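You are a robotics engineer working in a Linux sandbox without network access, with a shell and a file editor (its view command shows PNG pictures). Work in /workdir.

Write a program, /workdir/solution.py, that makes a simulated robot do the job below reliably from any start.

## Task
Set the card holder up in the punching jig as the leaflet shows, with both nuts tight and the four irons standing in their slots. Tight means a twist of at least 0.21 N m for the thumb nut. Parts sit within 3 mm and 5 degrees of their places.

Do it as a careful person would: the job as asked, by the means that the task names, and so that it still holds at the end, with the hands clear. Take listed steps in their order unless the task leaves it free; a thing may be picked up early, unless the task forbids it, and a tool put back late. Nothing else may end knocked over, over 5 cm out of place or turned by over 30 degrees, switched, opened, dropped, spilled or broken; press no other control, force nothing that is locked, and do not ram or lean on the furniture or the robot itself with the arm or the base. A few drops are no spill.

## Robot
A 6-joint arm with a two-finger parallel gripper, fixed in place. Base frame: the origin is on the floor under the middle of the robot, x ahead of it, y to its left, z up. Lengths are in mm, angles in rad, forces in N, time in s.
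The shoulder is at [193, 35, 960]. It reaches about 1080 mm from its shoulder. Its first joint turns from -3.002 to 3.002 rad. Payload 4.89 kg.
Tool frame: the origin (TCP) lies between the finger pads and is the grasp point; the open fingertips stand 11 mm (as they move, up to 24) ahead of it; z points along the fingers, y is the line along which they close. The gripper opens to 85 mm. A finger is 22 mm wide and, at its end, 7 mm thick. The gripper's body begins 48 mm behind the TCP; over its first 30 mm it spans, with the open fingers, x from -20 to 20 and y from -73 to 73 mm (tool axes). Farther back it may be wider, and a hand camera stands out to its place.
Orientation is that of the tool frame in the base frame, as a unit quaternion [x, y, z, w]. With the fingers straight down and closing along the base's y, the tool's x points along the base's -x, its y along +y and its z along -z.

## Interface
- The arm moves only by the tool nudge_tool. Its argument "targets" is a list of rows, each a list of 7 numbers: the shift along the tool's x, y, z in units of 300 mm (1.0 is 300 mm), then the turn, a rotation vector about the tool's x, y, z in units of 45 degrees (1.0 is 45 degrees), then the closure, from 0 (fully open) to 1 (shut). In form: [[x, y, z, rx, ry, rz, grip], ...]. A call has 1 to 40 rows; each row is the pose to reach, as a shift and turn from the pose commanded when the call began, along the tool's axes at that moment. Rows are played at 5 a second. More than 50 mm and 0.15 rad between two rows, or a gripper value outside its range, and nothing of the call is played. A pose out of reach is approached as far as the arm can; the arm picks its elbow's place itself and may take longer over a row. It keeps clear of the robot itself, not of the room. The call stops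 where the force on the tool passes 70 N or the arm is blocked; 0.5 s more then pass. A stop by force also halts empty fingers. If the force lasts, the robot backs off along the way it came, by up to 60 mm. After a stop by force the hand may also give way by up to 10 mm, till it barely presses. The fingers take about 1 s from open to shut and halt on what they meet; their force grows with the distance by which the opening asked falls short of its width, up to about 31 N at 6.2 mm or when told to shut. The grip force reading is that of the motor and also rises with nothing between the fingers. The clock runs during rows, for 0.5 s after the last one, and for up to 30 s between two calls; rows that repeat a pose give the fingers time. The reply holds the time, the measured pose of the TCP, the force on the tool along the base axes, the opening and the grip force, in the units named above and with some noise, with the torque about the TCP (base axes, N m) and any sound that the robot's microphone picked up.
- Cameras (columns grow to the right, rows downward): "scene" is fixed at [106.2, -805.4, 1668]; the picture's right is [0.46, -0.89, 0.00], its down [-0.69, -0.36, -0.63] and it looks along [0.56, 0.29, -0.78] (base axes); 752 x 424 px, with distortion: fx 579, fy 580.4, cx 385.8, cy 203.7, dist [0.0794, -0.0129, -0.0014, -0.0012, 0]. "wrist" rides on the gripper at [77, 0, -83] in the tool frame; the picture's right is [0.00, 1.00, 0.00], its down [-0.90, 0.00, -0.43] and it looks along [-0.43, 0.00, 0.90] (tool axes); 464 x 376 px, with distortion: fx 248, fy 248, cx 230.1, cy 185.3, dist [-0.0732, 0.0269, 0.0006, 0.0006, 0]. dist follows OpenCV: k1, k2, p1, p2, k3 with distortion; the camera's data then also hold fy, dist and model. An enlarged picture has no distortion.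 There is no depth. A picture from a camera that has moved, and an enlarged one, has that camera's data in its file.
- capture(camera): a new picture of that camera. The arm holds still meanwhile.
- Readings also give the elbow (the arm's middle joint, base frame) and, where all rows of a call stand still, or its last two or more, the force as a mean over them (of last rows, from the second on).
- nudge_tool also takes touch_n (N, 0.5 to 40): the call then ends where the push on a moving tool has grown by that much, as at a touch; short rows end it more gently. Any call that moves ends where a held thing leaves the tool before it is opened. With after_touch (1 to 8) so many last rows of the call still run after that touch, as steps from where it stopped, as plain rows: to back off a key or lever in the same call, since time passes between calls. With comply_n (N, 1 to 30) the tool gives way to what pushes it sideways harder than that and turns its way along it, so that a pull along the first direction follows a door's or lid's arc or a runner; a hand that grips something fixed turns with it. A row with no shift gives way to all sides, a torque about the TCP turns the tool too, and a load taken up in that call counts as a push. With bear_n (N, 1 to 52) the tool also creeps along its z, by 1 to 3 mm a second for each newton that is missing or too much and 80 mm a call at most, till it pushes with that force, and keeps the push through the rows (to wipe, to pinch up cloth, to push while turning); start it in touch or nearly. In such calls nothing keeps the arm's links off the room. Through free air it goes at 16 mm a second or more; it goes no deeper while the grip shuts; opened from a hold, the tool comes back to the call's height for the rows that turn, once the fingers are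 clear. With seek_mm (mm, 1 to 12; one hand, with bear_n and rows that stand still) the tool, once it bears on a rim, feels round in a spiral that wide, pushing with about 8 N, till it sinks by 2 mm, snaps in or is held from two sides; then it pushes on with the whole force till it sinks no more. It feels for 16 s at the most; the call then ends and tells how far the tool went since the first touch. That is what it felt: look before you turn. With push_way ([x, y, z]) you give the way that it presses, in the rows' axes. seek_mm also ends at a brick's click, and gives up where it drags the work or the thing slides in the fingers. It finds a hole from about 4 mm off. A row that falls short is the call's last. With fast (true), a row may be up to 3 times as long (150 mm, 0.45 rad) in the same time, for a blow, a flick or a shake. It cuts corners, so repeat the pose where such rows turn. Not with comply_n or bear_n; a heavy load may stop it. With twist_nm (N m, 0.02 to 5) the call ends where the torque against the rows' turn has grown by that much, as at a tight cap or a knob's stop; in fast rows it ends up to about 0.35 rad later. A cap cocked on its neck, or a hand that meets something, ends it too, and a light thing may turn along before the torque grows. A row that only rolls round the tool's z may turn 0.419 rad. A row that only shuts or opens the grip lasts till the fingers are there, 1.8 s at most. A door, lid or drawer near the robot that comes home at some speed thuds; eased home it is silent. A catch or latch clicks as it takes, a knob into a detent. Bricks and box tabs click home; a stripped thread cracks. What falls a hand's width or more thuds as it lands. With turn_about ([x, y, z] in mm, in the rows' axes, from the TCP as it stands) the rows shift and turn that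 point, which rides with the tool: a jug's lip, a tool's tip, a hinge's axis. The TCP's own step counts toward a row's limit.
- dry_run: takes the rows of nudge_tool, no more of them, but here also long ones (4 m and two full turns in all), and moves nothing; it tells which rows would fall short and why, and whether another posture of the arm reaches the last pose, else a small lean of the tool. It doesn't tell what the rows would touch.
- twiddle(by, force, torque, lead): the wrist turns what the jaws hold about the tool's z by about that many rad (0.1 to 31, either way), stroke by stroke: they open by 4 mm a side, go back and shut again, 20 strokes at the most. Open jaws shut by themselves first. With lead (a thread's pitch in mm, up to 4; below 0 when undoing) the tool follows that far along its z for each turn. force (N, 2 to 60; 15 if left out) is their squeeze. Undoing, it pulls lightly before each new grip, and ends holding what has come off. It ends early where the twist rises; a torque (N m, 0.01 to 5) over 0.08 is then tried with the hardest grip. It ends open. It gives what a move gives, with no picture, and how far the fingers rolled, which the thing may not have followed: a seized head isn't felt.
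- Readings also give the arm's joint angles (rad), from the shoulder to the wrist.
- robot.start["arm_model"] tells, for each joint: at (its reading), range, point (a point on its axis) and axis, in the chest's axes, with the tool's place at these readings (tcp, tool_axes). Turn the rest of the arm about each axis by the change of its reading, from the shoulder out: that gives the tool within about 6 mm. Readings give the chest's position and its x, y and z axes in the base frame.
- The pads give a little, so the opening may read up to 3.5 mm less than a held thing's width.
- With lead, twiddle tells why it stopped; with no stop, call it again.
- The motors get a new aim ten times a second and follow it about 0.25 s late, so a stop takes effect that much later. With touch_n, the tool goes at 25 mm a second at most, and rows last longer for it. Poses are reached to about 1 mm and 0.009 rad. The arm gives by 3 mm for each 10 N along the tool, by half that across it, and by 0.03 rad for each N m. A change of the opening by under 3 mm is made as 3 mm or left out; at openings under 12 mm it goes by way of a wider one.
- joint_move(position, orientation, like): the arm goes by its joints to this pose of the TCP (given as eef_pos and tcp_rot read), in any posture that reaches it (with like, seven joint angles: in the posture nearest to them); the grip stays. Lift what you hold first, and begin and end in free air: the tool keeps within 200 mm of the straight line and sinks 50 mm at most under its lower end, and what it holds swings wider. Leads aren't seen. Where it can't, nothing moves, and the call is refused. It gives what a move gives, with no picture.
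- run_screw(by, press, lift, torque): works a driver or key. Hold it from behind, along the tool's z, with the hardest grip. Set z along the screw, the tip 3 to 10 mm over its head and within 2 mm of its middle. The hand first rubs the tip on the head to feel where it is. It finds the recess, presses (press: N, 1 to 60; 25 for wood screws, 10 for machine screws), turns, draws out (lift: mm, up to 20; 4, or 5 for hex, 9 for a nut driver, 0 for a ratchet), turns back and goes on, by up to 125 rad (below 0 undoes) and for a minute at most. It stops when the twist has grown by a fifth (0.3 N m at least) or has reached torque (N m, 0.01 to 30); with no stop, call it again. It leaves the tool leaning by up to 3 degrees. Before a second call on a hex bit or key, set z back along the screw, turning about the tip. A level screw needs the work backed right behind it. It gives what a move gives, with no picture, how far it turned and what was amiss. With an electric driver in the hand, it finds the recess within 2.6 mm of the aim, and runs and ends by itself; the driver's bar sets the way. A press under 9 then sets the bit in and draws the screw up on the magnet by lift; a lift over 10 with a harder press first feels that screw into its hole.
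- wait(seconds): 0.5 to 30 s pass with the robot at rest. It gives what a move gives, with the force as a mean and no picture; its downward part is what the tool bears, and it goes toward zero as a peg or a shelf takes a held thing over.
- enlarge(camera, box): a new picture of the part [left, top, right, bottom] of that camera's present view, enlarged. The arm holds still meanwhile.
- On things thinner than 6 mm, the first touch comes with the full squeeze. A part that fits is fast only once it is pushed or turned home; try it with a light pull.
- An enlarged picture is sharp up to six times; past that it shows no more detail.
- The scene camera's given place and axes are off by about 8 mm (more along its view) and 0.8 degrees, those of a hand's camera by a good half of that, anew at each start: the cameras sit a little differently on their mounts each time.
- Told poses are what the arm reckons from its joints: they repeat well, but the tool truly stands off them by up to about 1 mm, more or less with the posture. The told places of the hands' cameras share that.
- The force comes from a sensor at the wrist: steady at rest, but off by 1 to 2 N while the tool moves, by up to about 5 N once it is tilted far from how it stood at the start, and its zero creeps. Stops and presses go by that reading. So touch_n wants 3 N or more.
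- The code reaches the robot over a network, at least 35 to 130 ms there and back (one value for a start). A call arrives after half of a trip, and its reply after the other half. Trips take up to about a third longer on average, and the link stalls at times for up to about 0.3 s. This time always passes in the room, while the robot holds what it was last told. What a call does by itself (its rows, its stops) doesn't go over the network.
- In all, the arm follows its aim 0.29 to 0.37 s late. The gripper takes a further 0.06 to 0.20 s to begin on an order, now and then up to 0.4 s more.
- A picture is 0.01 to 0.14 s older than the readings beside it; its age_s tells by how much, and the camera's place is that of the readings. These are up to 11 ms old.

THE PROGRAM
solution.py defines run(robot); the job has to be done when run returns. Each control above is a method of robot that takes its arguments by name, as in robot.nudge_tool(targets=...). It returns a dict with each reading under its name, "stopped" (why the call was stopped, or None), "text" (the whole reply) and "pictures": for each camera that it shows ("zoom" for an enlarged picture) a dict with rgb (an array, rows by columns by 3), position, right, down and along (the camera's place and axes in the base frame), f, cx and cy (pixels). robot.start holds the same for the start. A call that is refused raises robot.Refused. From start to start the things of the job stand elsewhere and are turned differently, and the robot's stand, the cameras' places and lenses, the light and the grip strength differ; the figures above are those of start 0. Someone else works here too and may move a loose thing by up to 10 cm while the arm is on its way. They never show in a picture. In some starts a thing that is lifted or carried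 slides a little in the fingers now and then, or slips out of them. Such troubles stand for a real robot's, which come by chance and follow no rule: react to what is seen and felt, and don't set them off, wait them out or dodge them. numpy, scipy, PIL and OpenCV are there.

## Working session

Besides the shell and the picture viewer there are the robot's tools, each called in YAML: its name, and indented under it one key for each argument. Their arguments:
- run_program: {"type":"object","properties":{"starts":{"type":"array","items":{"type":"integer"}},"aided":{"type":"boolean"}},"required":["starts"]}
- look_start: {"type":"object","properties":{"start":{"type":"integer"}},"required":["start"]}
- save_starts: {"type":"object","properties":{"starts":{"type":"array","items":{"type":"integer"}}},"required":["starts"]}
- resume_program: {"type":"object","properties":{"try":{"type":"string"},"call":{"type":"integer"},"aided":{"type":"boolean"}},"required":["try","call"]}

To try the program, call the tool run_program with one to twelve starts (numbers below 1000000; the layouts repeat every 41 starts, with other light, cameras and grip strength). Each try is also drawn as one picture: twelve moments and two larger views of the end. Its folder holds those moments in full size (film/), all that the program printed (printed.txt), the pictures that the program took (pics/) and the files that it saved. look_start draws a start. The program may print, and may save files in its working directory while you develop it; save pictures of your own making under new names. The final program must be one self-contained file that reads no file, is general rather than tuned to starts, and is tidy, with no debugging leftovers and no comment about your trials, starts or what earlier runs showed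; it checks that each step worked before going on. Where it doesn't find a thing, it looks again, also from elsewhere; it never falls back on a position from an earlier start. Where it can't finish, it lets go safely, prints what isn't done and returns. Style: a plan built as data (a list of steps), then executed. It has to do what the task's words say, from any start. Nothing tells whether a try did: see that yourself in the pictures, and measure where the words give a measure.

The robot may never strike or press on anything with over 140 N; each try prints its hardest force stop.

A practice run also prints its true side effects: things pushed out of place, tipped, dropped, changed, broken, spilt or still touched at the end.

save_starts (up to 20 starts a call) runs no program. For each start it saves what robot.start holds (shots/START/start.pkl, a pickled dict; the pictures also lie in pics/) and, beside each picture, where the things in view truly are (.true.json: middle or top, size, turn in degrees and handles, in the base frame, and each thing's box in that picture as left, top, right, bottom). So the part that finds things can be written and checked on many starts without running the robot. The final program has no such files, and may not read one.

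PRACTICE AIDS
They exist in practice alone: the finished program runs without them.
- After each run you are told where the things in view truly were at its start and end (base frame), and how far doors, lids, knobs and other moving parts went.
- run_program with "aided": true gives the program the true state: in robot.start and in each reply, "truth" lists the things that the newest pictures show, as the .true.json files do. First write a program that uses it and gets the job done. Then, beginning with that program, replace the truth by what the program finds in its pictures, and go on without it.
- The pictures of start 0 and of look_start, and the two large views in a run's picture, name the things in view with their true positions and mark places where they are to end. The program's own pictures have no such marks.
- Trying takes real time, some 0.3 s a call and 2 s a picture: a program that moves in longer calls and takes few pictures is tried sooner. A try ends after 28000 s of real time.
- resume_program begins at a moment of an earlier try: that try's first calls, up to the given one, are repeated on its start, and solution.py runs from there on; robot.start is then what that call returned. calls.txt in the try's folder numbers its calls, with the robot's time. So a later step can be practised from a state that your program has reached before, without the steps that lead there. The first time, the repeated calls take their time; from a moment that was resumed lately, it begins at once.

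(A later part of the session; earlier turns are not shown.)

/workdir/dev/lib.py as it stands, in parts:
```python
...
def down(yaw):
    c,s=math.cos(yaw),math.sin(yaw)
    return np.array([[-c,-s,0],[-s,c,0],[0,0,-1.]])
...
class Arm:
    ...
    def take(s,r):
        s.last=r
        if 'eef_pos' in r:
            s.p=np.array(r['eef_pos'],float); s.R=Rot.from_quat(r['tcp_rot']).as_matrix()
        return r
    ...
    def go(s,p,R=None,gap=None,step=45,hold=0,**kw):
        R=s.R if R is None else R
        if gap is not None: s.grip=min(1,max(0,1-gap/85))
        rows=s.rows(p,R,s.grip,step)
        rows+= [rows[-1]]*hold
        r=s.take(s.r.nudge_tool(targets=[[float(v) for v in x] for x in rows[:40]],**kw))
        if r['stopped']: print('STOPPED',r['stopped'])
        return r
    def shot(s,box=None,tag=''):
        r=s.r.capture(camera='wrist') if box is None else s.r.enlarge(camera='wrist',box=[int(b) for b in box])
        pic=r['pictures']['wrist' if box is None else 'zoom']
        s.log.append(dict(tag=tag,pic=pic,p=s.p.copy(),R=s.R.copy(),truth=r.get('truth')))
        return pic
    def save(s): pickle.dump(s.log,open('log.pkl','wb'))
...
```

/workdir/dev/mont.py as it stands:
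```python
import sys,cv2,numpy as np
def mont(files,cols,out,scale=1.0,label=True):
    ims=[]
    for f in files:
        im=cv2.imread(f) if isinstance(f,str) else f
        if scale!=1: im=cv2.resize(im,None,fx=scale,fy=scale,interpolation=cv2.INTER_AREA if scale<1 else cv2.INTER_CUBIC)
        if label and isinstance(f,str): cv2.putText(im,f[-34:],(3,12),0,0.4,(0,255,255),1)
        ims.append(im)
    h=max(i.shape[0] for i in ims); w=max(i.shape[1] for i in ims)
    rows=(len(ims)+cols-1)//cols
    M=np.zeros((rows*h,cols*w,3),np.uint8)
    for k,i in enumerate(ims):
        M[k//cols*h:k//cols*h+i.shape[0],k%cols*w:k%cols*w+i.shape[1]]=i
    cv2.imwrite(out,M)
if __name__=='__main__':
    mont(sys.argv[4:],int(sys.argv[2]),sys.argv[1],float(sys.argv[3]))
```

View /workdir/tmp/m.png

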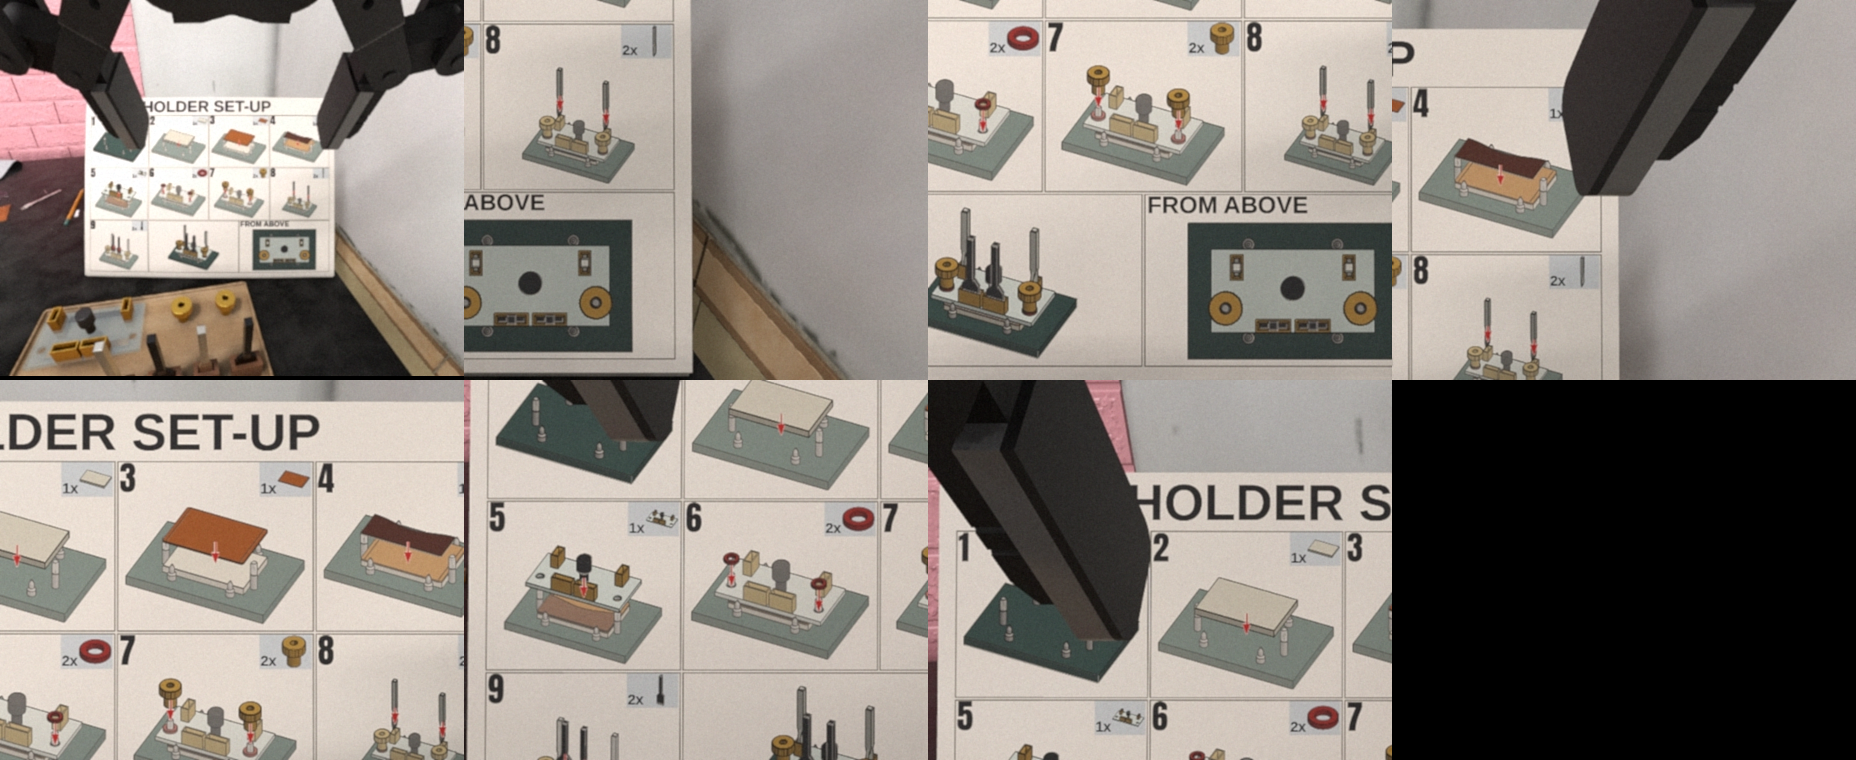

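```bash
cd /workdir; cat > dev/geo.py <<'E'
import json,glob,math,numpy as np,cv2
from scipy.spatial.transform import Rotation as Rot
from scipy.optimize import least_squares
from scipy.ndimage import map_coordinates, gaussian_filter1d
def load(f):
    d=json.load(open(f[:-4]+'.json')); d['rgb']=cv2.imread(f)[:,:,::-1].copy(); return d
def cam(pic,e):
    M=np.array([pic['right'],pic['down'],pic['along']],float)
    u,_,vt=np.linalg.svd(M); M=u@vt
    return np.array(pic['position'])+e[:3]@M, Rot.from_rotvec(e[3:6]).as_matrix().T@M
def proj(pic,e,P):
    C,M=cam(pic,e); v=(np.asarray(P,float)-C)@M.T
    return v[...,:2]/v[...,2:]*pic['f']+[pic['cx'],pic['cy']]
def back(pic,e,uv,z):
    C,M=cam(pic,e); uv=np.asarray(uv,float)
    d=np.concatenate([(uv-[pic['cx'],pic['cy']])/pic['f'],np.ones(uv.shape[:-1]+(1,))],-1)@M
    return C+d*((z-C[2])/d[...,2:])
def place(P,pose):
    c,s=math.cos(pose[2]),math.sin(pose[2])
    return np.asarray(P,float)@np.array([[c,s,0],[-s,c,0],[0,0,1]])+[pose[0],pose[1],0]
def rect(a,b,z,n=20,m=4,c=(0,0)):
    P=[];N=[]
    for s in (1,-1):
        for t in np.linspace(-a+m,a-m,n): P.append([t+c[0],s*b+c[1],z]);N.append([0,s,0])
        for t in np.linspace(-b+m,b-m,n): P.append([s*a+c[0],t+c[1],z]);N.append([s,0,0])
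    return np.array(P,float),np.array(N,float)
def circ(r,z,n=36,c=(0,0)):
    a=np.arange(n)*2*np.pi/n; N=np.c_[np.cos(a),np.sin(a),0*a]
    return N*r+[c[0],c[1],z],N
def edges(pic,e,P,N,rng,feat=None):
    uv=proj(pic,e,P); T=np.cross(N,[0,0,1.]); t=proj(pic,e,P+0.1*T)-uv; t/=np.linalg.norm(t,axis=1)[:,None]
    n=np.c_[t[:,1],-t[:,0]]; n*=np.sign(((proj(pic,e,P+0.1*N)-uv)*n).sum(1))[:,None]
    s=np.arange(-rng,rng+.01,0.5)
    im=pic['rgb'].astype(np.float32)
    if feat is not None: im=feat(im)[...,None]
    prof=0
    for k in (-1.5,0,1.5):
        q=uv[:,None]+n[:,None]*s[None,:,None]+k*t[:,None]
        prof=prof+cv2.remap(im,q[...,0].astype(np.float32),q[...,1].astype(np.float32),cv2.INTER_LINEAR,borderMode=cv2.BORDER_REPLICATE).reshape(len(P),len(s),-1)/3
    g=gaussian_filter1d(prof,2,axis=1,order=1,mode='nearest')
    g=np.linalg.norm(g,axis=2) if feat is None else -g[...,0]
    k=g[:,1:-1].argmax(1)+1; i=np.arange(len(P))
    a,b,c=g[i,k-1],g[i,k],g[i,k+1]
    off=s[k]+0.5*np.clip(0.5*(a-c)/np.minimum(a-2*b+c,-1e-6),-1,1)
    h,w=im.shape[:2]
    ok=(uv[:,0]>3)&(uv[:,0]<w-4)&(uv[:,1]>3)&(uv[:,1]<h-4)&(b>0.8)
    return uv+n*off[:,None],n,ok
def ortho(pic,e,pose,z,a,b,k=5):
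    xs=np.arange(-a*k,a*k+1)/k; ys=np.arange(b*k,-b*k-1,-1)/k
    X,Y=np.meshgrid(xs,ys); uv=proj(pic,e,place(np.stack([X,Y,0*X+z],-1),pose)).astype(np.float32)
    return cv2.remap(pic['rgb'],uv[...,0],uv[...,1],cv2.INTER_CUBIC)
E
cat > dev/g1.py <<'E'
import sys; sys.path.insert(0,'dev')
from geo import *
fs=sorted(glob.glob('runs/004_start2/pics/*zoom.png')); print([f[-12:-9] for f in fs])
pics=[load(f) for f in fs[:13]]; del pics[11]
x=np.array([0,0,0,0,0,0,630,-244,math.radians(-172),762,85,55.])
teal=lambda im: (im[...,1]+im[...,2])/2-im[...,0]+0.3*im[...,1]
for rng in (16,10,5,3,3):
    P,N=rect(x[10],x[11],x[9]); obs=[]
    for p in pics:
        obs.append(edges(p,x[:6],place(P,x[6:9]),place(N,[0,0,x[8]]),rng,teal))
    def res(x,split=False):
        P,N=rect(x[10],x[11],x[9]); W=place(P,x[6:9])
        r=[((proj(p,x[:6],W)-q)*n).sum(1)[ok] for p,(q,n,ok) in zip(pics,obs)]
        return r if split else np.concatenate(r)
    x=least_squares(res,x,loss='cauchy',f_scale=rng/6,x_scale=[1,1,1,.005,.005,.005,1,1,.01,1,1,1]).x
    print(np.round(x[:3],2),np.round(np.degrees(x[3:6]),3),np.round(x[6:8],2),np.degrees(x[8]),np.round(x[9:],2),[round(float(np.median(abs(r))),2) for r in res(x,True)])
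np.save('tmp/x004.npy',x)
E
python3 dev/g1.py
```

```text
['002', '004', '007', '009', '012', '014', '017', '019', '022', '024', '027', '028', '030', '034', '036', '039', '041', '044', '046', '048', '051', '053', '056', '058']
[-0.82  1.72 -0.03] [-0.277  0.185 -0.318] [ 630.32 -244.09] -172.28915873651295 [764.2   83.53  54.12] [0.25, 0.17, 0.16, 0.42, 0.26, 0.25, 0.32, 0.48, 0.33, 0.43, 0.21, 0.18]
[-0.66  1.42  0.16] [-0.333  0.141 -0.251] [ 630.31 -244.09] -172.3633033040522 [764.17  83.48  54.04] [0.29, 0.16, 0.13, 0.4, 0.24, 0.29, 0.34, 0.5, 0.26, 0.41, 0.18, 0.19]
[-0.86  1.16 -0.08] [-0.368  0.188 -0.298] [ 630.29 -244.1 ] -172.32246580593767 [764.02  83.6   54.08] [0.31, 0.18, 0.19, 0.38, 0.21, 0.27, 0.32, 0.44, 0.14, 0.34, 0.14, 0.21]
[-0.85  0.87 -0.29] [-0.412  0.184 -0.288] [ 630.28 -244.1 ] -172.33802744251145 [763.94  83.68  54.11] [0.32, 0.17, 0.22, 0.38, 0.19, 0.28, 0.32, 0.36, 0.12, 0.2, 0.12, 0.14]
[-0.88  0.86 -0.29] [-0.414  0.19  -0.291] [ 630.28 -244.1 ] -172.33418219129388 [763.94  83.69  54.11] [0.32, 0.17, 0.24, 0.36, 0.17, 0.29, 0.33, 0.35, 0.12, 0.2, 0.12, 0.14]
```

```bash
cd /workdir; cat > dev/g2.py <<'E'
import sys; sys.path.insert(0,'dev')
from geo import *
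from mont import mont
fs=sorted(glob.glob('runs/004_start2/pics/*zoom.png'))
D={f[-12:-9]:load(f) for f in fs}
x=np.load('tmp/x004.npy'); e=x[:6]; J=x[6:9]
def fit(keys,model,p0,pose,rngs=(5,3,2),feat=None,free=None):
    p=np.array(p0,float)
    for rng in rngs:
        P,N=model(p); obs=[edges(D[k],e,place(P,pose),place(N,[0,0,pose[2]]),rng,feat) for k in keys]
        def res(p):
            W=place(model(p)[0],pose)
            return np.concatenate([((proj(D[k],e,W)-q)*n).sum(1)[ok] for k,(q,n,ok) in zip(keys,obs)])
        p=least_squares(res,p,loss='cauchy',f_scale=.4).x
    return np.round(p,2),round(float(np.median(abs(res(p)))),2)
def side(key,pose,o,u,w,h0,h1,k=12):
    "rectify the vertical plane through o along u"
    a=np.arange(-w*k,w*k+1)/k; z=np.arange(h1*k,h0*k-1,-1)/k
    A,Z=np.meshgrid(a,z); P=np.stack([o[0]+A*u[0],o[1]+A*u[1],Z],-1)
    uv=proj(D[key],e,place(P,pose)).astype(np.float32)
    im=cv2.remap(D[key]['rgb'],uv[...,0],uv[...,1],cv2.INTER_CUBIC)[:,:,::-1].copy()
    for zz in range(h0,h1+1):
        y=int((h1-zz)*k); cv2.line(im,(0,y),(12 if zz%5 else 25,y),(0,255,255),1)
        if zz%5==0: cv2.putText(im,str(zz),(26,y+4),0,.4,(0,255,255),1)
    for aa in range(-w,w+1):
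        xx=int((aa+w)*k); cv2.line(im,(xx,0),(xx,10 if aa%5 else 22),(0,255,255),1)
    return im
if __name__=='__main__':
    keys=['002','004','007','009','012','014','017','019','022','024']
    for s in (1,-1):
        print('stud',fit(keys,lambda p:circ(p[3],p[2],24,p[:2]),[54.5*s,-15,800,3.6],J))
    ims=[side('028',J,(54.6,-15),(0,1),10,758,806),side('028',J,(35,-37.5),(0,1),10,758,806),side('027',J,(35,37.5),(0,1),10,758,806),side('030',J,(35,37.5),(1,0),10,758,806),side('030',J,(-35,37.5),(1,0),10,758,806),side('030',J,(35,-37.5),(1,0),10,758,806)]
    mont(ims,6,'tmp/m.png')
E
python3 dev/g2.py
```

```text
stud (array([ 53.76, -13.8 , 799.9 ,   2.95]), 0.31)
stud (array([-53.86, -13.76, 800.16,   2.93]), 0.2)
```

View /workdir/tmp/m.png

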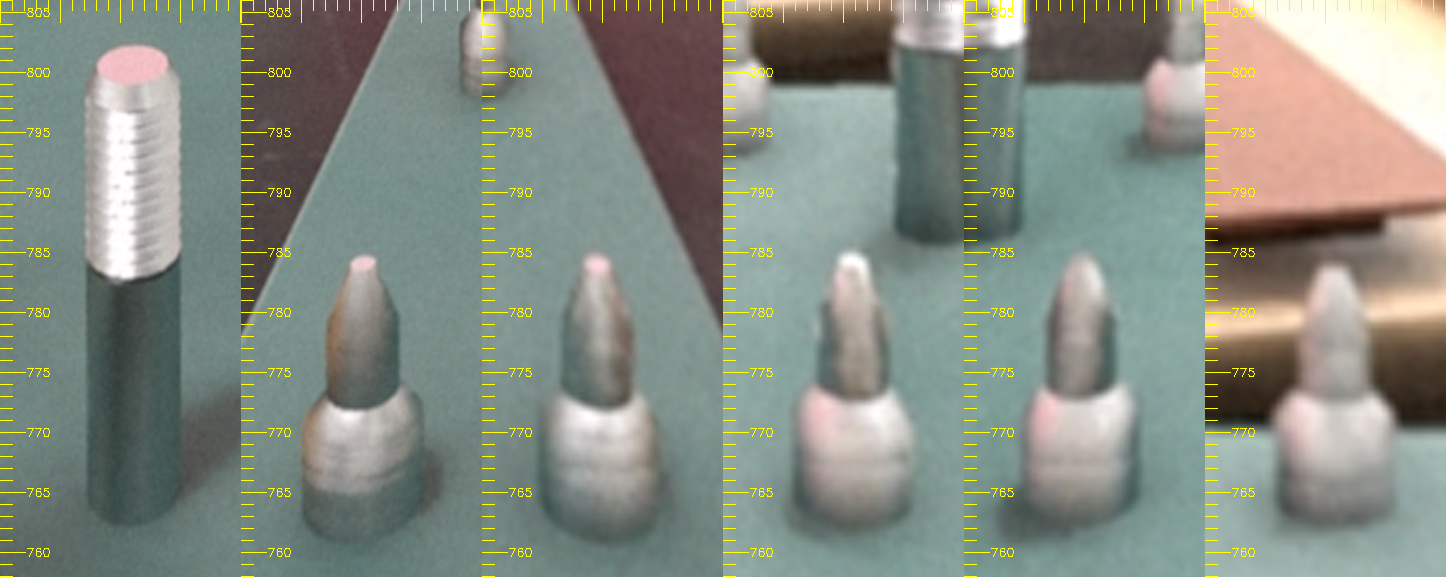

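```bash
cd /workdir; sed -i 's/P,N=rect(x\[10\],x\[11\],x\[9\])/P,N=rect(85-x[10],55-x[10],x[9])/; s/762,85,55\.\]/764,0,0.]/' dev/g1.py; python3 dev/g1.py | tail -1; python3 dev/g2.py; cat > dev/g3.py <<'E'
import sys; sys.path.insert(0,'dev')
from g2 import *
P0=np.array([610,-473,math.radians(-91)])
keys=['034','036','039','041','044']
def grid(im,a,b,k):
    im=im[:,:,::-1].copy()
    for xx in range(-a,a+1):
        if xx%5==0: cv2.line(im,(int((xx+a)*k),0),(int((xx+a)*k),8 if xx%10 else 16),(255,0,0),1)
        if xx%10==0: cv2.putText(im,str(xx),(int((xx+a)*k)-8,28),0,.4,(255,0,0),1)
    for yy in range(-b,b+1):
        if yy%5==0: cv2.line(im,(0,int((b-yy)*k)),(8 if yy%10 else 16,int((b-yy)*k)),(255,0,0),1)
        if yy%10==0: cv2.putText(im,str(yy),(18,int((b-yy)*k)+4),0,.4,(255,0,0),1)
    return im
if __name__=='__main__':
    mont([grid(ortho(D[k],e,P0,z,70,42,6),70,42,6) for k,z in (('034',765),('034',785),('036',765),('036',785),('039',765),('039',785))],2,'tmp/m.png')
E
python3 dev/g3.py
```

```text
[-0.89  0.85 -3.63] [-0.422  0.191 -0.281] [ 630.28 -244.11] -172.34425919460134 [7.6391e+02 1.1000e-01 0.0000e+00] [0.33, 0.17, 0.22, 0.36, 0.19, 0.28, 0.31, 0.33, 0.13, 0.19, 0.16, 0.25]
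stud (array([ 54.54, -13.99, 800.39,   3.  ]), 0.3)
stud (array([-54.63, -13.97, 800.65,   2.97]), 0.19)
```

View /workdir/tmp/m.png

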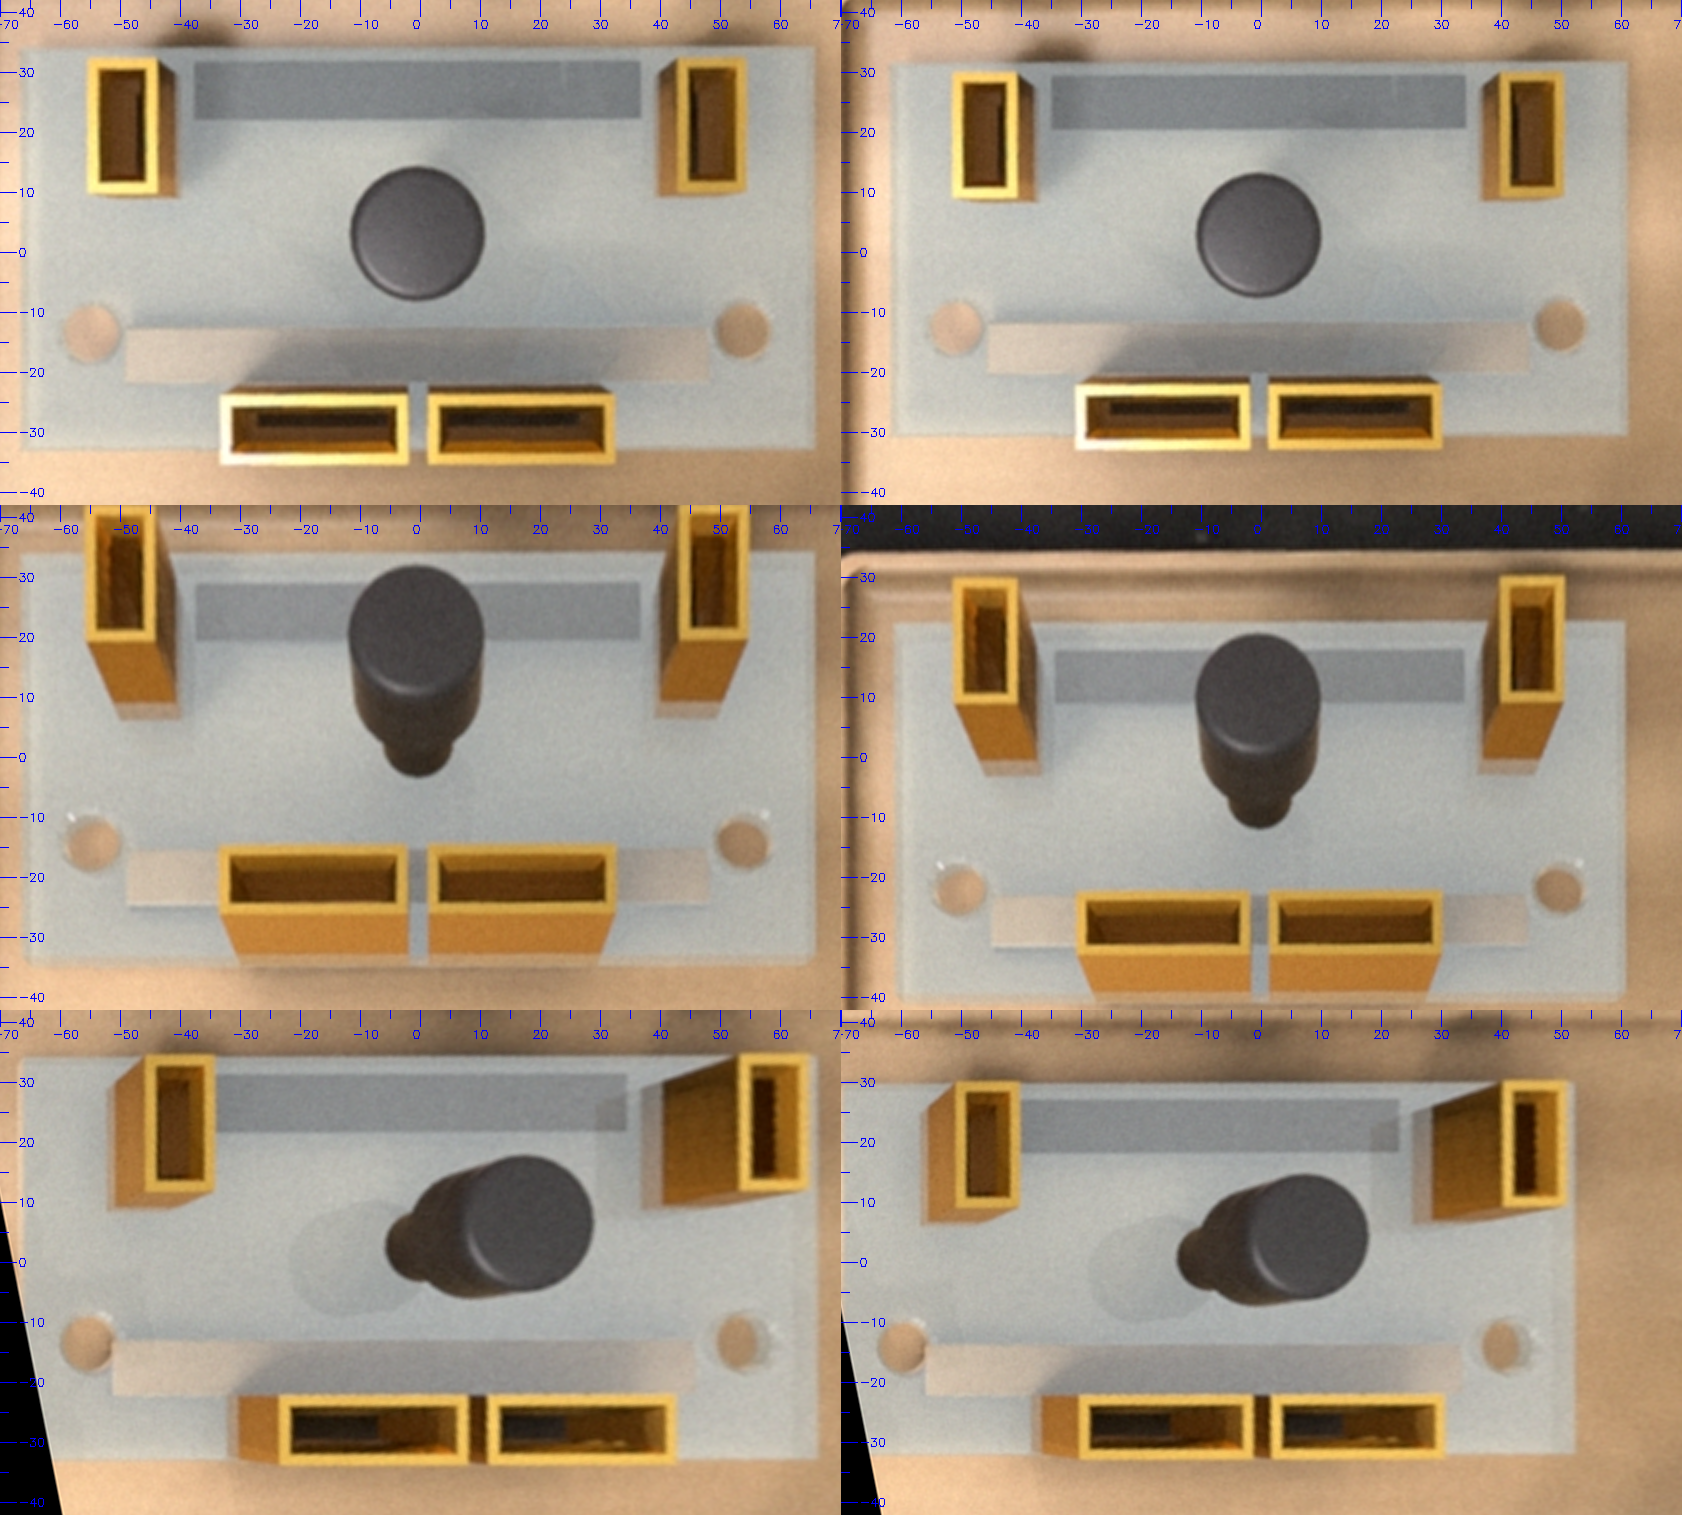

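```bash
cd /workdir; cat > dev/g4.py <<'E'
import sys; sys.path.insert(0,'dev')
from g3 import *
def cat(*l): return np.vstack([a for a,b in l]),np.vstack([b for a,b in l])
def inner(m): return m[0],-m[1]
keys=['034','036','039']
def sleeves(p):
    # p: dx,dy,dyaw,z, nx, ny, wx, na,nb,wa,wb,wall
    L=[]
    for s in (1,-1):
        for c,a,b in (((s*p[4],p[5]),p[7],p[8]),((s*p[6],-27.5),p[9],p[10])):
            L+= [rect(a,b,p[3],6,2,c),inner(rect(a-p[11],b-p[11],p[3],6,1.5,c))]
    P,N=cat(*L); return place(P,p[:3]),N
yel=lambda im: im[...,1]*1.0+im[...,0]*0.3-im[...,2]*0.8
p,r=fit(keys+['041','044'],sleeves,[0,0,0,785,45.5,19.5,15.3,5.5,10.6,14.6,5.5,1.6],P0,(4,3,2,2),yel); print('sleeves',p,r)
P1=P0.copy(); P1[:2]=place([p[0],p[1],0],P0)[:2]; P1[2]+=p[2]
import g2
def fit2(keys,model,p0,pose,rngs=(5,3,2),feat=None):
    return fit(keys,model,p0,pose,rngs,feat)
def sl2(q): 
    return sleeves(np.r_[q[0],q[1],q[2]/100,p[3:]])
q,r=fit(keys,sl2,[p[0],p[1],0],P0,(3,2),yel); print(q,r)
P1=P0.copy(); P1[:2]=place([q[0],q[1],0],P0)[:2]; P1[2]+=q[2]/100
for s in (1,-1): print('hole',fit(['034'],lambda p:circ(p[2],762,24,p[:2]),[54.5*s,-13.5,4.5],P1,(3,2),lambda im: im[...,0]-im[...,2]))
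print('knob',fit(['034'],lambda p:circ(p[2],798,24,p[:2]),[0,3,10],P1,(5,3,2),lambda im:-im[...,1]))
print('outline',fit(['034'],lambda p:rect(p[2],p[3],763,20,4,p[:2]),[0,0,66,33.5],P1,(4,3,2),lambda im:im[...,2]-im[...,0]))
W=np.array([536,-426,0.])
red=lambda im: im[...,0]-1.5*im[...,1]
print('washer',fit(['048'],lambda p:cat(circ(p[2],767,24,p[:2]),inner(circ(p[3],767,24,p[:2]))),[0,0,9,5],W,(8,5,3),red))
Nn=np.array([613,-593,0.])
print('nut',fit(['051'],lambda p:cat(circ(p[2],786,48,p[:2]),inner(circ(p[3],786,24,p[:2]))),[0,0,14,4.5],Nn,(8,5,3),yel))
mont([side('041',P1,(0,3),(0,1),36,750,806,10),side('053',Nn,(0,0),(1,0),18,750,806,10),side('046',W,(0,0),(0,1),14,750,806,10),side('058',np.array([529,-571,math.radians(-91)]),(22,0),(1,0),40,750,865,5)],4,'tmp/m.png')
# start 0 panels
fs=sorted(glob.glob('runs/003_start0/pics/*zoom.png'))
for f in fs: D['a'+f[-12:-9]]=load(f)
g2.e=np.zeros(6)
im=ortho(D['a011'],g2.e,[649,-170,math.radians(-97)],765,60,30,7); cv2.imwrite('tmp/p.png',grid(im,60,30,7))
E
python3 dev/g4.py;  python3 dev/mont.py tmp/m.png 1 1 tmp/m.png tmp/p.png; python3 -c "
import cv2
a=cv2.imread('/workdir/tmp/m.png'); print(a.shape)
cv2.imwrite('/workdir/tmp/m.png',a[:1020,:2600])"
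```

```text
sleeves [-3.900e-01  2.000e-02  0.000e+00  7.857e+02  4.545e+01  1.946e+01
  1.596e+01  5.370e+00  1.047e+01  1.445e+01  5.380e+00  1.720e+00] 0.25
[-0.39  0.08  0.2 ] 0.17
hole (array([ 54.93, -13.54,   4.52]), 0.08)
hole (array([-55.17, -13.58,   4.54]), 0.07)
knob (array([-0.07,  2.54,  9.91]), 0.04)
outline (array([-5.000e-02,  6.000e-01,  6.668e+01,  3.382e+01]), 0.1)
washer (array([ 0.61, -0.35,  9.01,  4.49]), 0.08)
nut (array([ 0.63,  0.37, 13.4 ,  4.44]), 0.72)
(1152, 2884, 3)
```

View /workdir/tmp/m.png

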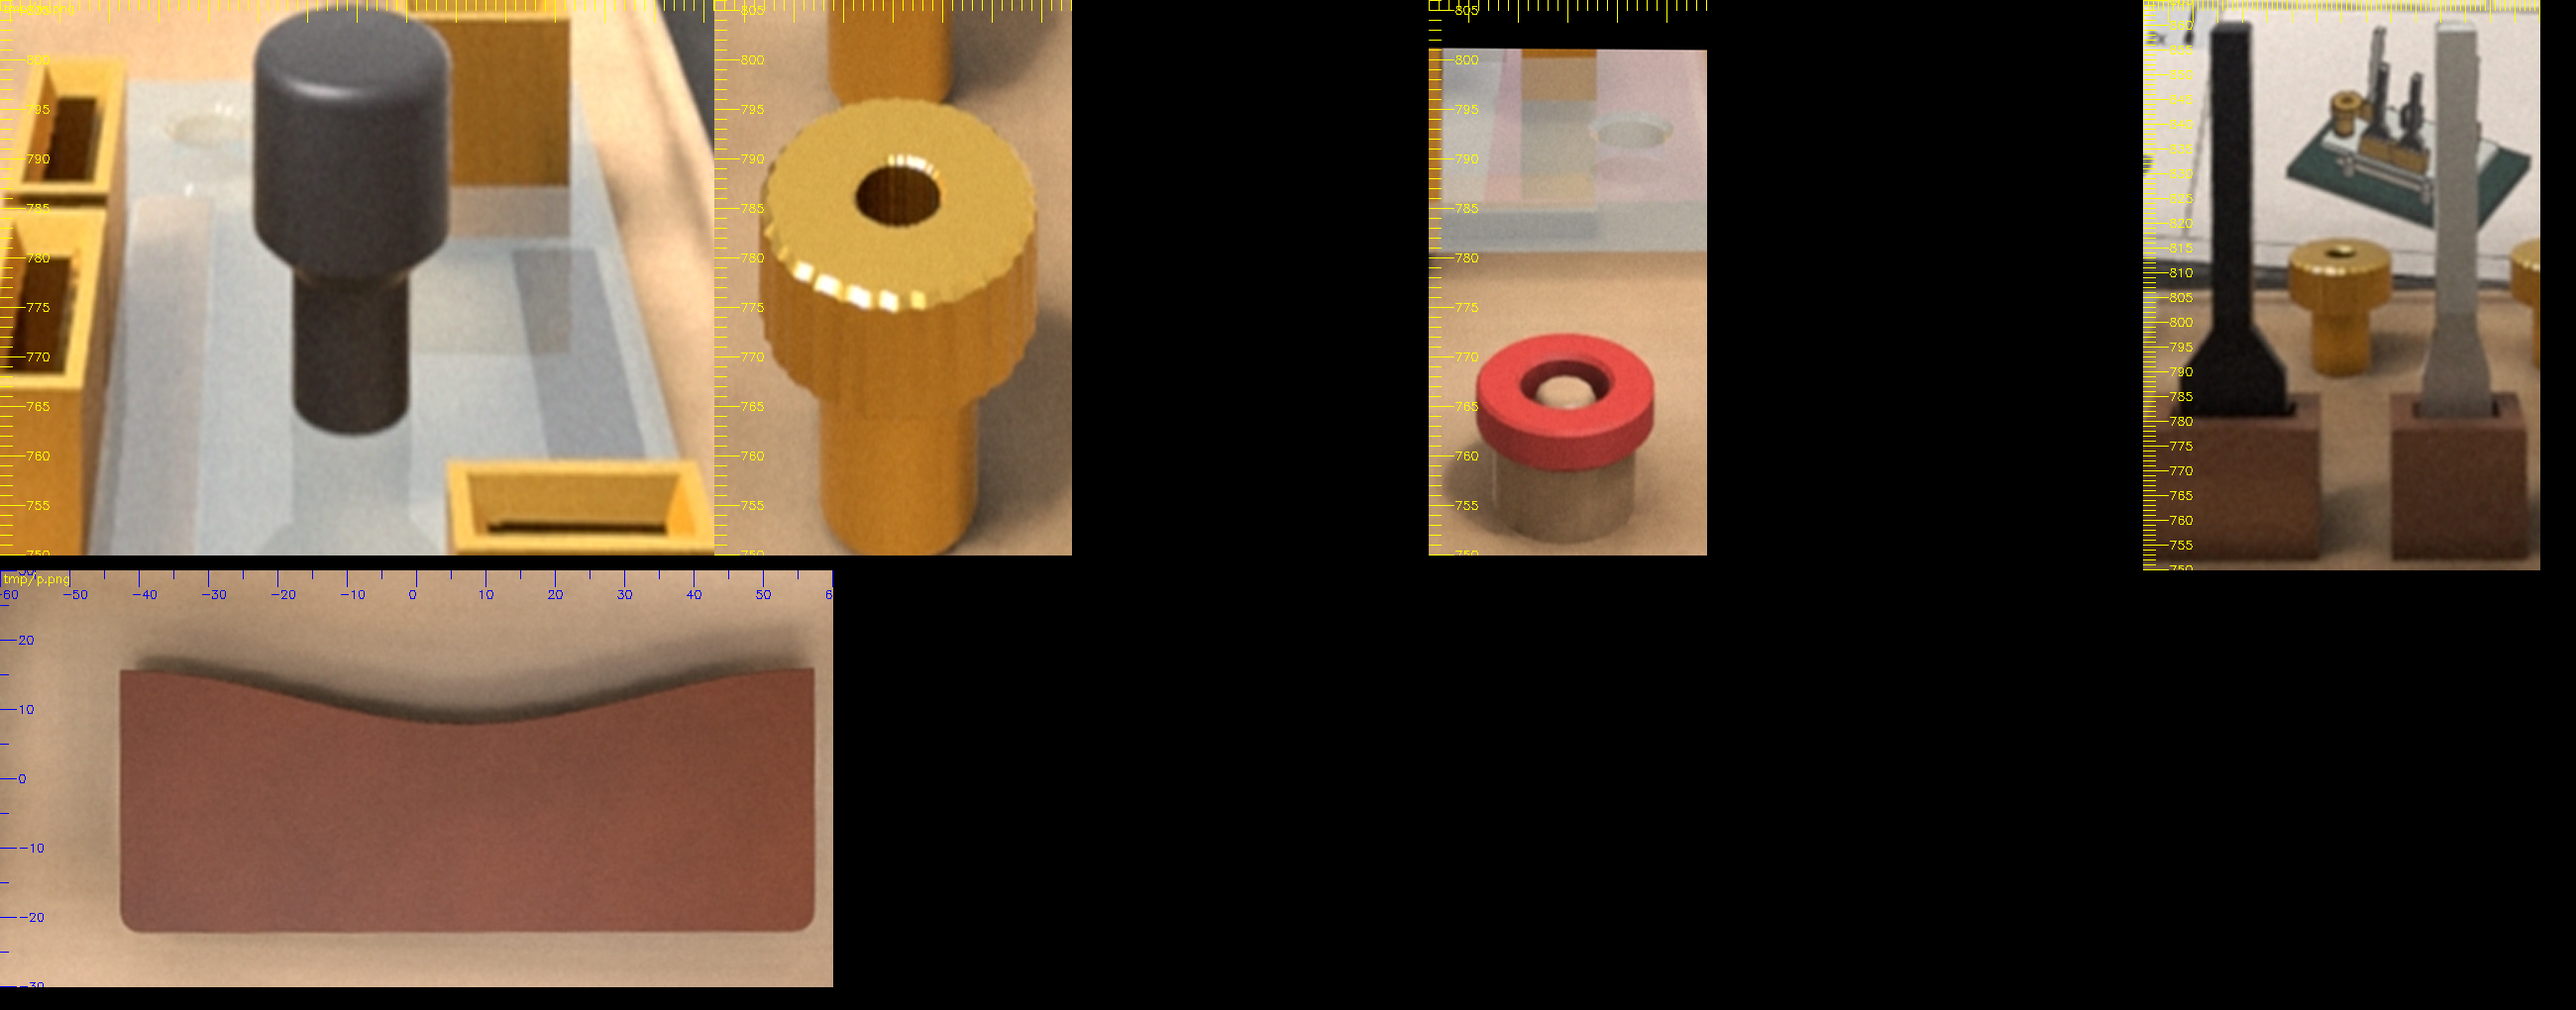

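```bash
cd /workdir; cat > dev/e4.py <<'E'
def run(robot):
    a=Arm(robot)
    T=np.array([630,-244,860.]); R=down(math.radians(8))
    def pr(t):
        print(t,np.round(a.p-T,2),np.round(np.degrees(Rot.from_matrix(R.T@a.R).as_rotvec()),2),a.last['wrist_force'],a.last['finger_gap'],a.last['finger_force'],a.last['time'])
    def raw(rows,**kw):
        return a.take(robot.nudge_tool(targets=rows,**kw))
    a.go(T,R); pr('arrive')
    for i in range(3): raw([[0,0,0,0,0,0,0]]); pr('zero')
    a.take(robot.wait(seconds=1)); pr('wait')
    for i in range(4): a.go(T,R); pr('correct')
    for i in range(5): raw([[0.2/300,0,0,0,0,0,0]]); pr('+0.2x')
    for i in range(5): raw([[-0.2/300,0,0,0,0,0,0]]); pr('-0.2x')
    for i in range(3): raw([[0,0,10/300,0,0,0,0]]); pr('+10z')
    raw([[0,0,-30/300,0,0,0,0]]); pr('-30z')
    raw([[0,0,-45/300,0,0,0,0],[0,0,-90/300,0,0,0,0]]); pr('-90z')
    raw([[0,0,45/300,0,0,0,0],[0,0,90/300,0,0,0,0]]); pr('+90z')
    for g in (85,70,50,30,15,0):
        a.go(T-[0,0,50],R,gap=g,hold=4); pr('gap%d'%g)
        a.shot([0,0,464,376],'gap%d'%g)
        r=a.go(T-[0,0,90],R,step=5,touch_n=3); pr('touch'); 
        a.take(robot.wait(seconds=.5)); pr('wait')
        if g==70: print(r['text']); print(r.keys())
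        raw([[0,0,-5/300,0,0,0,a.grip]]); pr('-5z')
    r=a.go(T,R)
    robot.enlarge(camera='scene',box=[280,40,440,160])
    a.save()
E
cat dev/lib.py dev/e4.py > solution.py
```

```text
(no output)
```

run_program:
  starts: [2]

```text
start 2: the program ran to its end; ended at 61 s after 57 calls; force stops 1, the hardest at 70 N; side effects: none; picture: runs/006_start2/film.png
truly, at the start (base frame, mm): punching jig middle [630.0, -244.0, 775.0], turned -172.0 degrees; punching pad middle [606.0, 163.0, 760.0], turned -96.0 degrees; tan back panel middle [589.0, 39.0, 764.0], turned -100.0 degrees; brown pocket panel middle [572.0, -85.0, 764.0], turned -95.0 degrees; clear guide plate middle [610.0, -473.0, 779.0], turned -91.0 degrees; fibre washer middle [536.0, -426.0, 765.0], turned -91.0 degrees; fibre washer middle [535.0, -476.0, 765.0], turned -91.0 degrees; narrow stitching iron middle [529.0, -616.0, 807.0], turned -91.0 degrees; narrow stitching iron middle [530.0, -526.0, 807.0], turned -91.0 degrees; wide stitching iron middle [528.0, -661.0, 807.0], turned -91.0 degrees; wide stitching iron middle [529.0, -571.0, 807.0], turned -91.0 degrees; thumb nut middle [613.0, -593.0, 770.0], turned -91.0 degrees; thumb nut middle [612.0, -653.0, 770.0], turned -91.0 degrees; iron tray middle [579.0, -542.0, 765.0], turned -91.0 degrees; leather tray middle [589.0, 39.0, 756.0], turned -98.0 degrees
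truly, at the end (base frame, mm): punching jig middle [630.0, -244.0, 775.0], turned -172.0 degrees; punching pad middle [606.0, 163.0, 760.0], turned -96.0 degrees; tan back panel middle [589.0, 39.0, 764.0], turned -100.0 degrees; brown pocket panel middle [572.0, -85.0, 764.0], turned -95.0 degrees; clear guide plate middle [610.0, -473.0, 779.0], turned -91.0 degrees; fibre washer middle [536.0, -426.0, 765.0], turned -91.0 degrees; fibre washer middle [535.0, -476.0, 765.0], turned -91.0 degrees; narrow stitching iron middle [529.0, -616.0, 807.0], turned -91.0 degrees; narrow stitching iron middle [530.0, -526.0, 807.0], turned -91.0 degrees; wide stitching iron middle [528.0, -661.0, 807.0], turned -91.0 degrees; wide stitching iron middle [529.0, -571.0, 807.0], turned -91.0 degrees; thumb nut middle [613.0, -593.0, 770.0], turned -91.0 degrees; thumb nut middle [612.0, -653.0, 770.0], turned -91.0 degrees; leather tray middle [589.0, 39.0, 756.0], turned -98.0 degrees; iron tray middle [579.0, -542.0, 765.0], turned -91.0 degrees; tape backing scrap middle [938.0, -351.0, 750.0], its own corners [[922.0, -349.0, 750.0], [923.0, -358.0, 750.0], [952.0, -353.0, 750.0], [950.0, -346.0, 750.0]], 100% lying open
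ow: [258.9, -134.1, 1310.9]
joints allow a turn about the tool's z of: [3.665, -2.269]
chest position: [-0.1, 0.1, 959.9]
chest axes: [[1.0, 0.0, 0.0], [0.0, 1.0, 0.0], [0.0, 0.0, 1.0]]
stopped in row 8: the force on the tool changed by as much as was asked; the commanded pose now lies on the row's line, as far along as the tool got
dict_keys(['stopped', 'text', 'time', 'eef_pos', 'tcp_rot', 'wrist_force', 'moment', 'finger_gap', 'finger_force', 'joint angles', 'elbow', "joints allow a turn about the tool's z of", 'chest position', 'chest axes', 'stopped in row 8', 'pictures'])
-5z [  0.2  -0.1 -74.6] [ 0.12 -0.11 -0.02] [0.6, -0.1, -0.1] 70.4 0.1 37.3
gap50 [  0.3  -0.2 -50.3] [ 0.12 -0.11 -0.02] [0.6, -0.2, -0.1] 50.4 0.0 39.0
STOPPED stopped in row 7: the force on the tool changed by as much as was asked; the commanded pose now lies on the row's line, as far along as the tool got
touch [  0.    0.3 -75.1] [-0.34 -0.02 -0.02] [0.2, 0.8, 1.5] 50.4 0.0 41.0
wait [  0.    0.1 -75. ] [-0.34 -0.02 -0.02] [0.2, 0.5, 0.9] 50.4 0.1 42.1
-5z [ -0.1   0.1 -69.6] [-0.34 -0.02 -0.02] [0.3, 0.1, 0.1] 50.4 0.1 43.0
gap30 [ -0.2   0.4 -50.6] [ 0.33  0.25 -0.02] [0.2, -0.3, -0.5] 30.4 0.1 44.7
STOPPED stopped in row 7: the force on the tool changed by as much as was asked; the commanded pose now lies on the row's line, as far along as the tool got
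touch [  0.3   0.1 -72.3] [0.   0.   0.43] [0.8, -0.4, 0.9] 30.4 0.2 46.7
wait [  0.2   0.2 -72.3] [ 0.01 -0.11  0.43] [0.3, 0.2, 0.7] 30.4 0.1 47.7
-5z [  0.3   0.1 -67. ] [ 0.12 -0.11  0.43] [0.2, -0.2, 0.1] 30.4 0.1 48.7
gap15 [ -0.6  -0.3 -50.4] [-0.35  0.09 -0.14] [0.2, -0.1, -0.2] 15.2 0.1 50.4
STOPPED stopped in row 7: the force on the tool changed by as much as was asked; the commanded pose now lies on the row's line, as far along as the tool got
touch [ -0.1  -0.4 -71.8] [ 0.    0.   -0.15] [0.3, -0.1, 0.6] 15.2 0.0 52.3
wait [ -0.1  -0.3 -71.8] [ 0.01 -0.11 -0.15] [0.2, 0.1, 0.1] 15.2 0.0 53.4
-5z [ -0.3  -0.4 -66.4] [ 0.01 -0.11 -0.14] [0.4, -0.2, -0.6] 15.2 0.1 54.3
gap0 [  0.1   0.2 -49.9] [ 0.01 -0.11 -0.15] [0.2, 0.1, -0.2] 0.0 30.5 56.0
STOPPED stopped in row 7: the force on the tool passed its limit at 70 N (the readings are from after the stop); the commanded pose is now the measured one
touch [ -0.1   0.3 -72. ] [ 0.    0.   -0.15] [-0.1, 0.3, 2.5] 0.0 0.0 58.0
wait [ -0.2   0.3 -72. ] [ 0.    0.   -0.15] [0.5, -0.2, 0.0] 0.0 0.1 59.0
-5z [  0.1   0.5 -66.7] [ 0.11  0.01 -0.15] [0.1, -0.1, 0.0] 0.0 0.0 59.9
```

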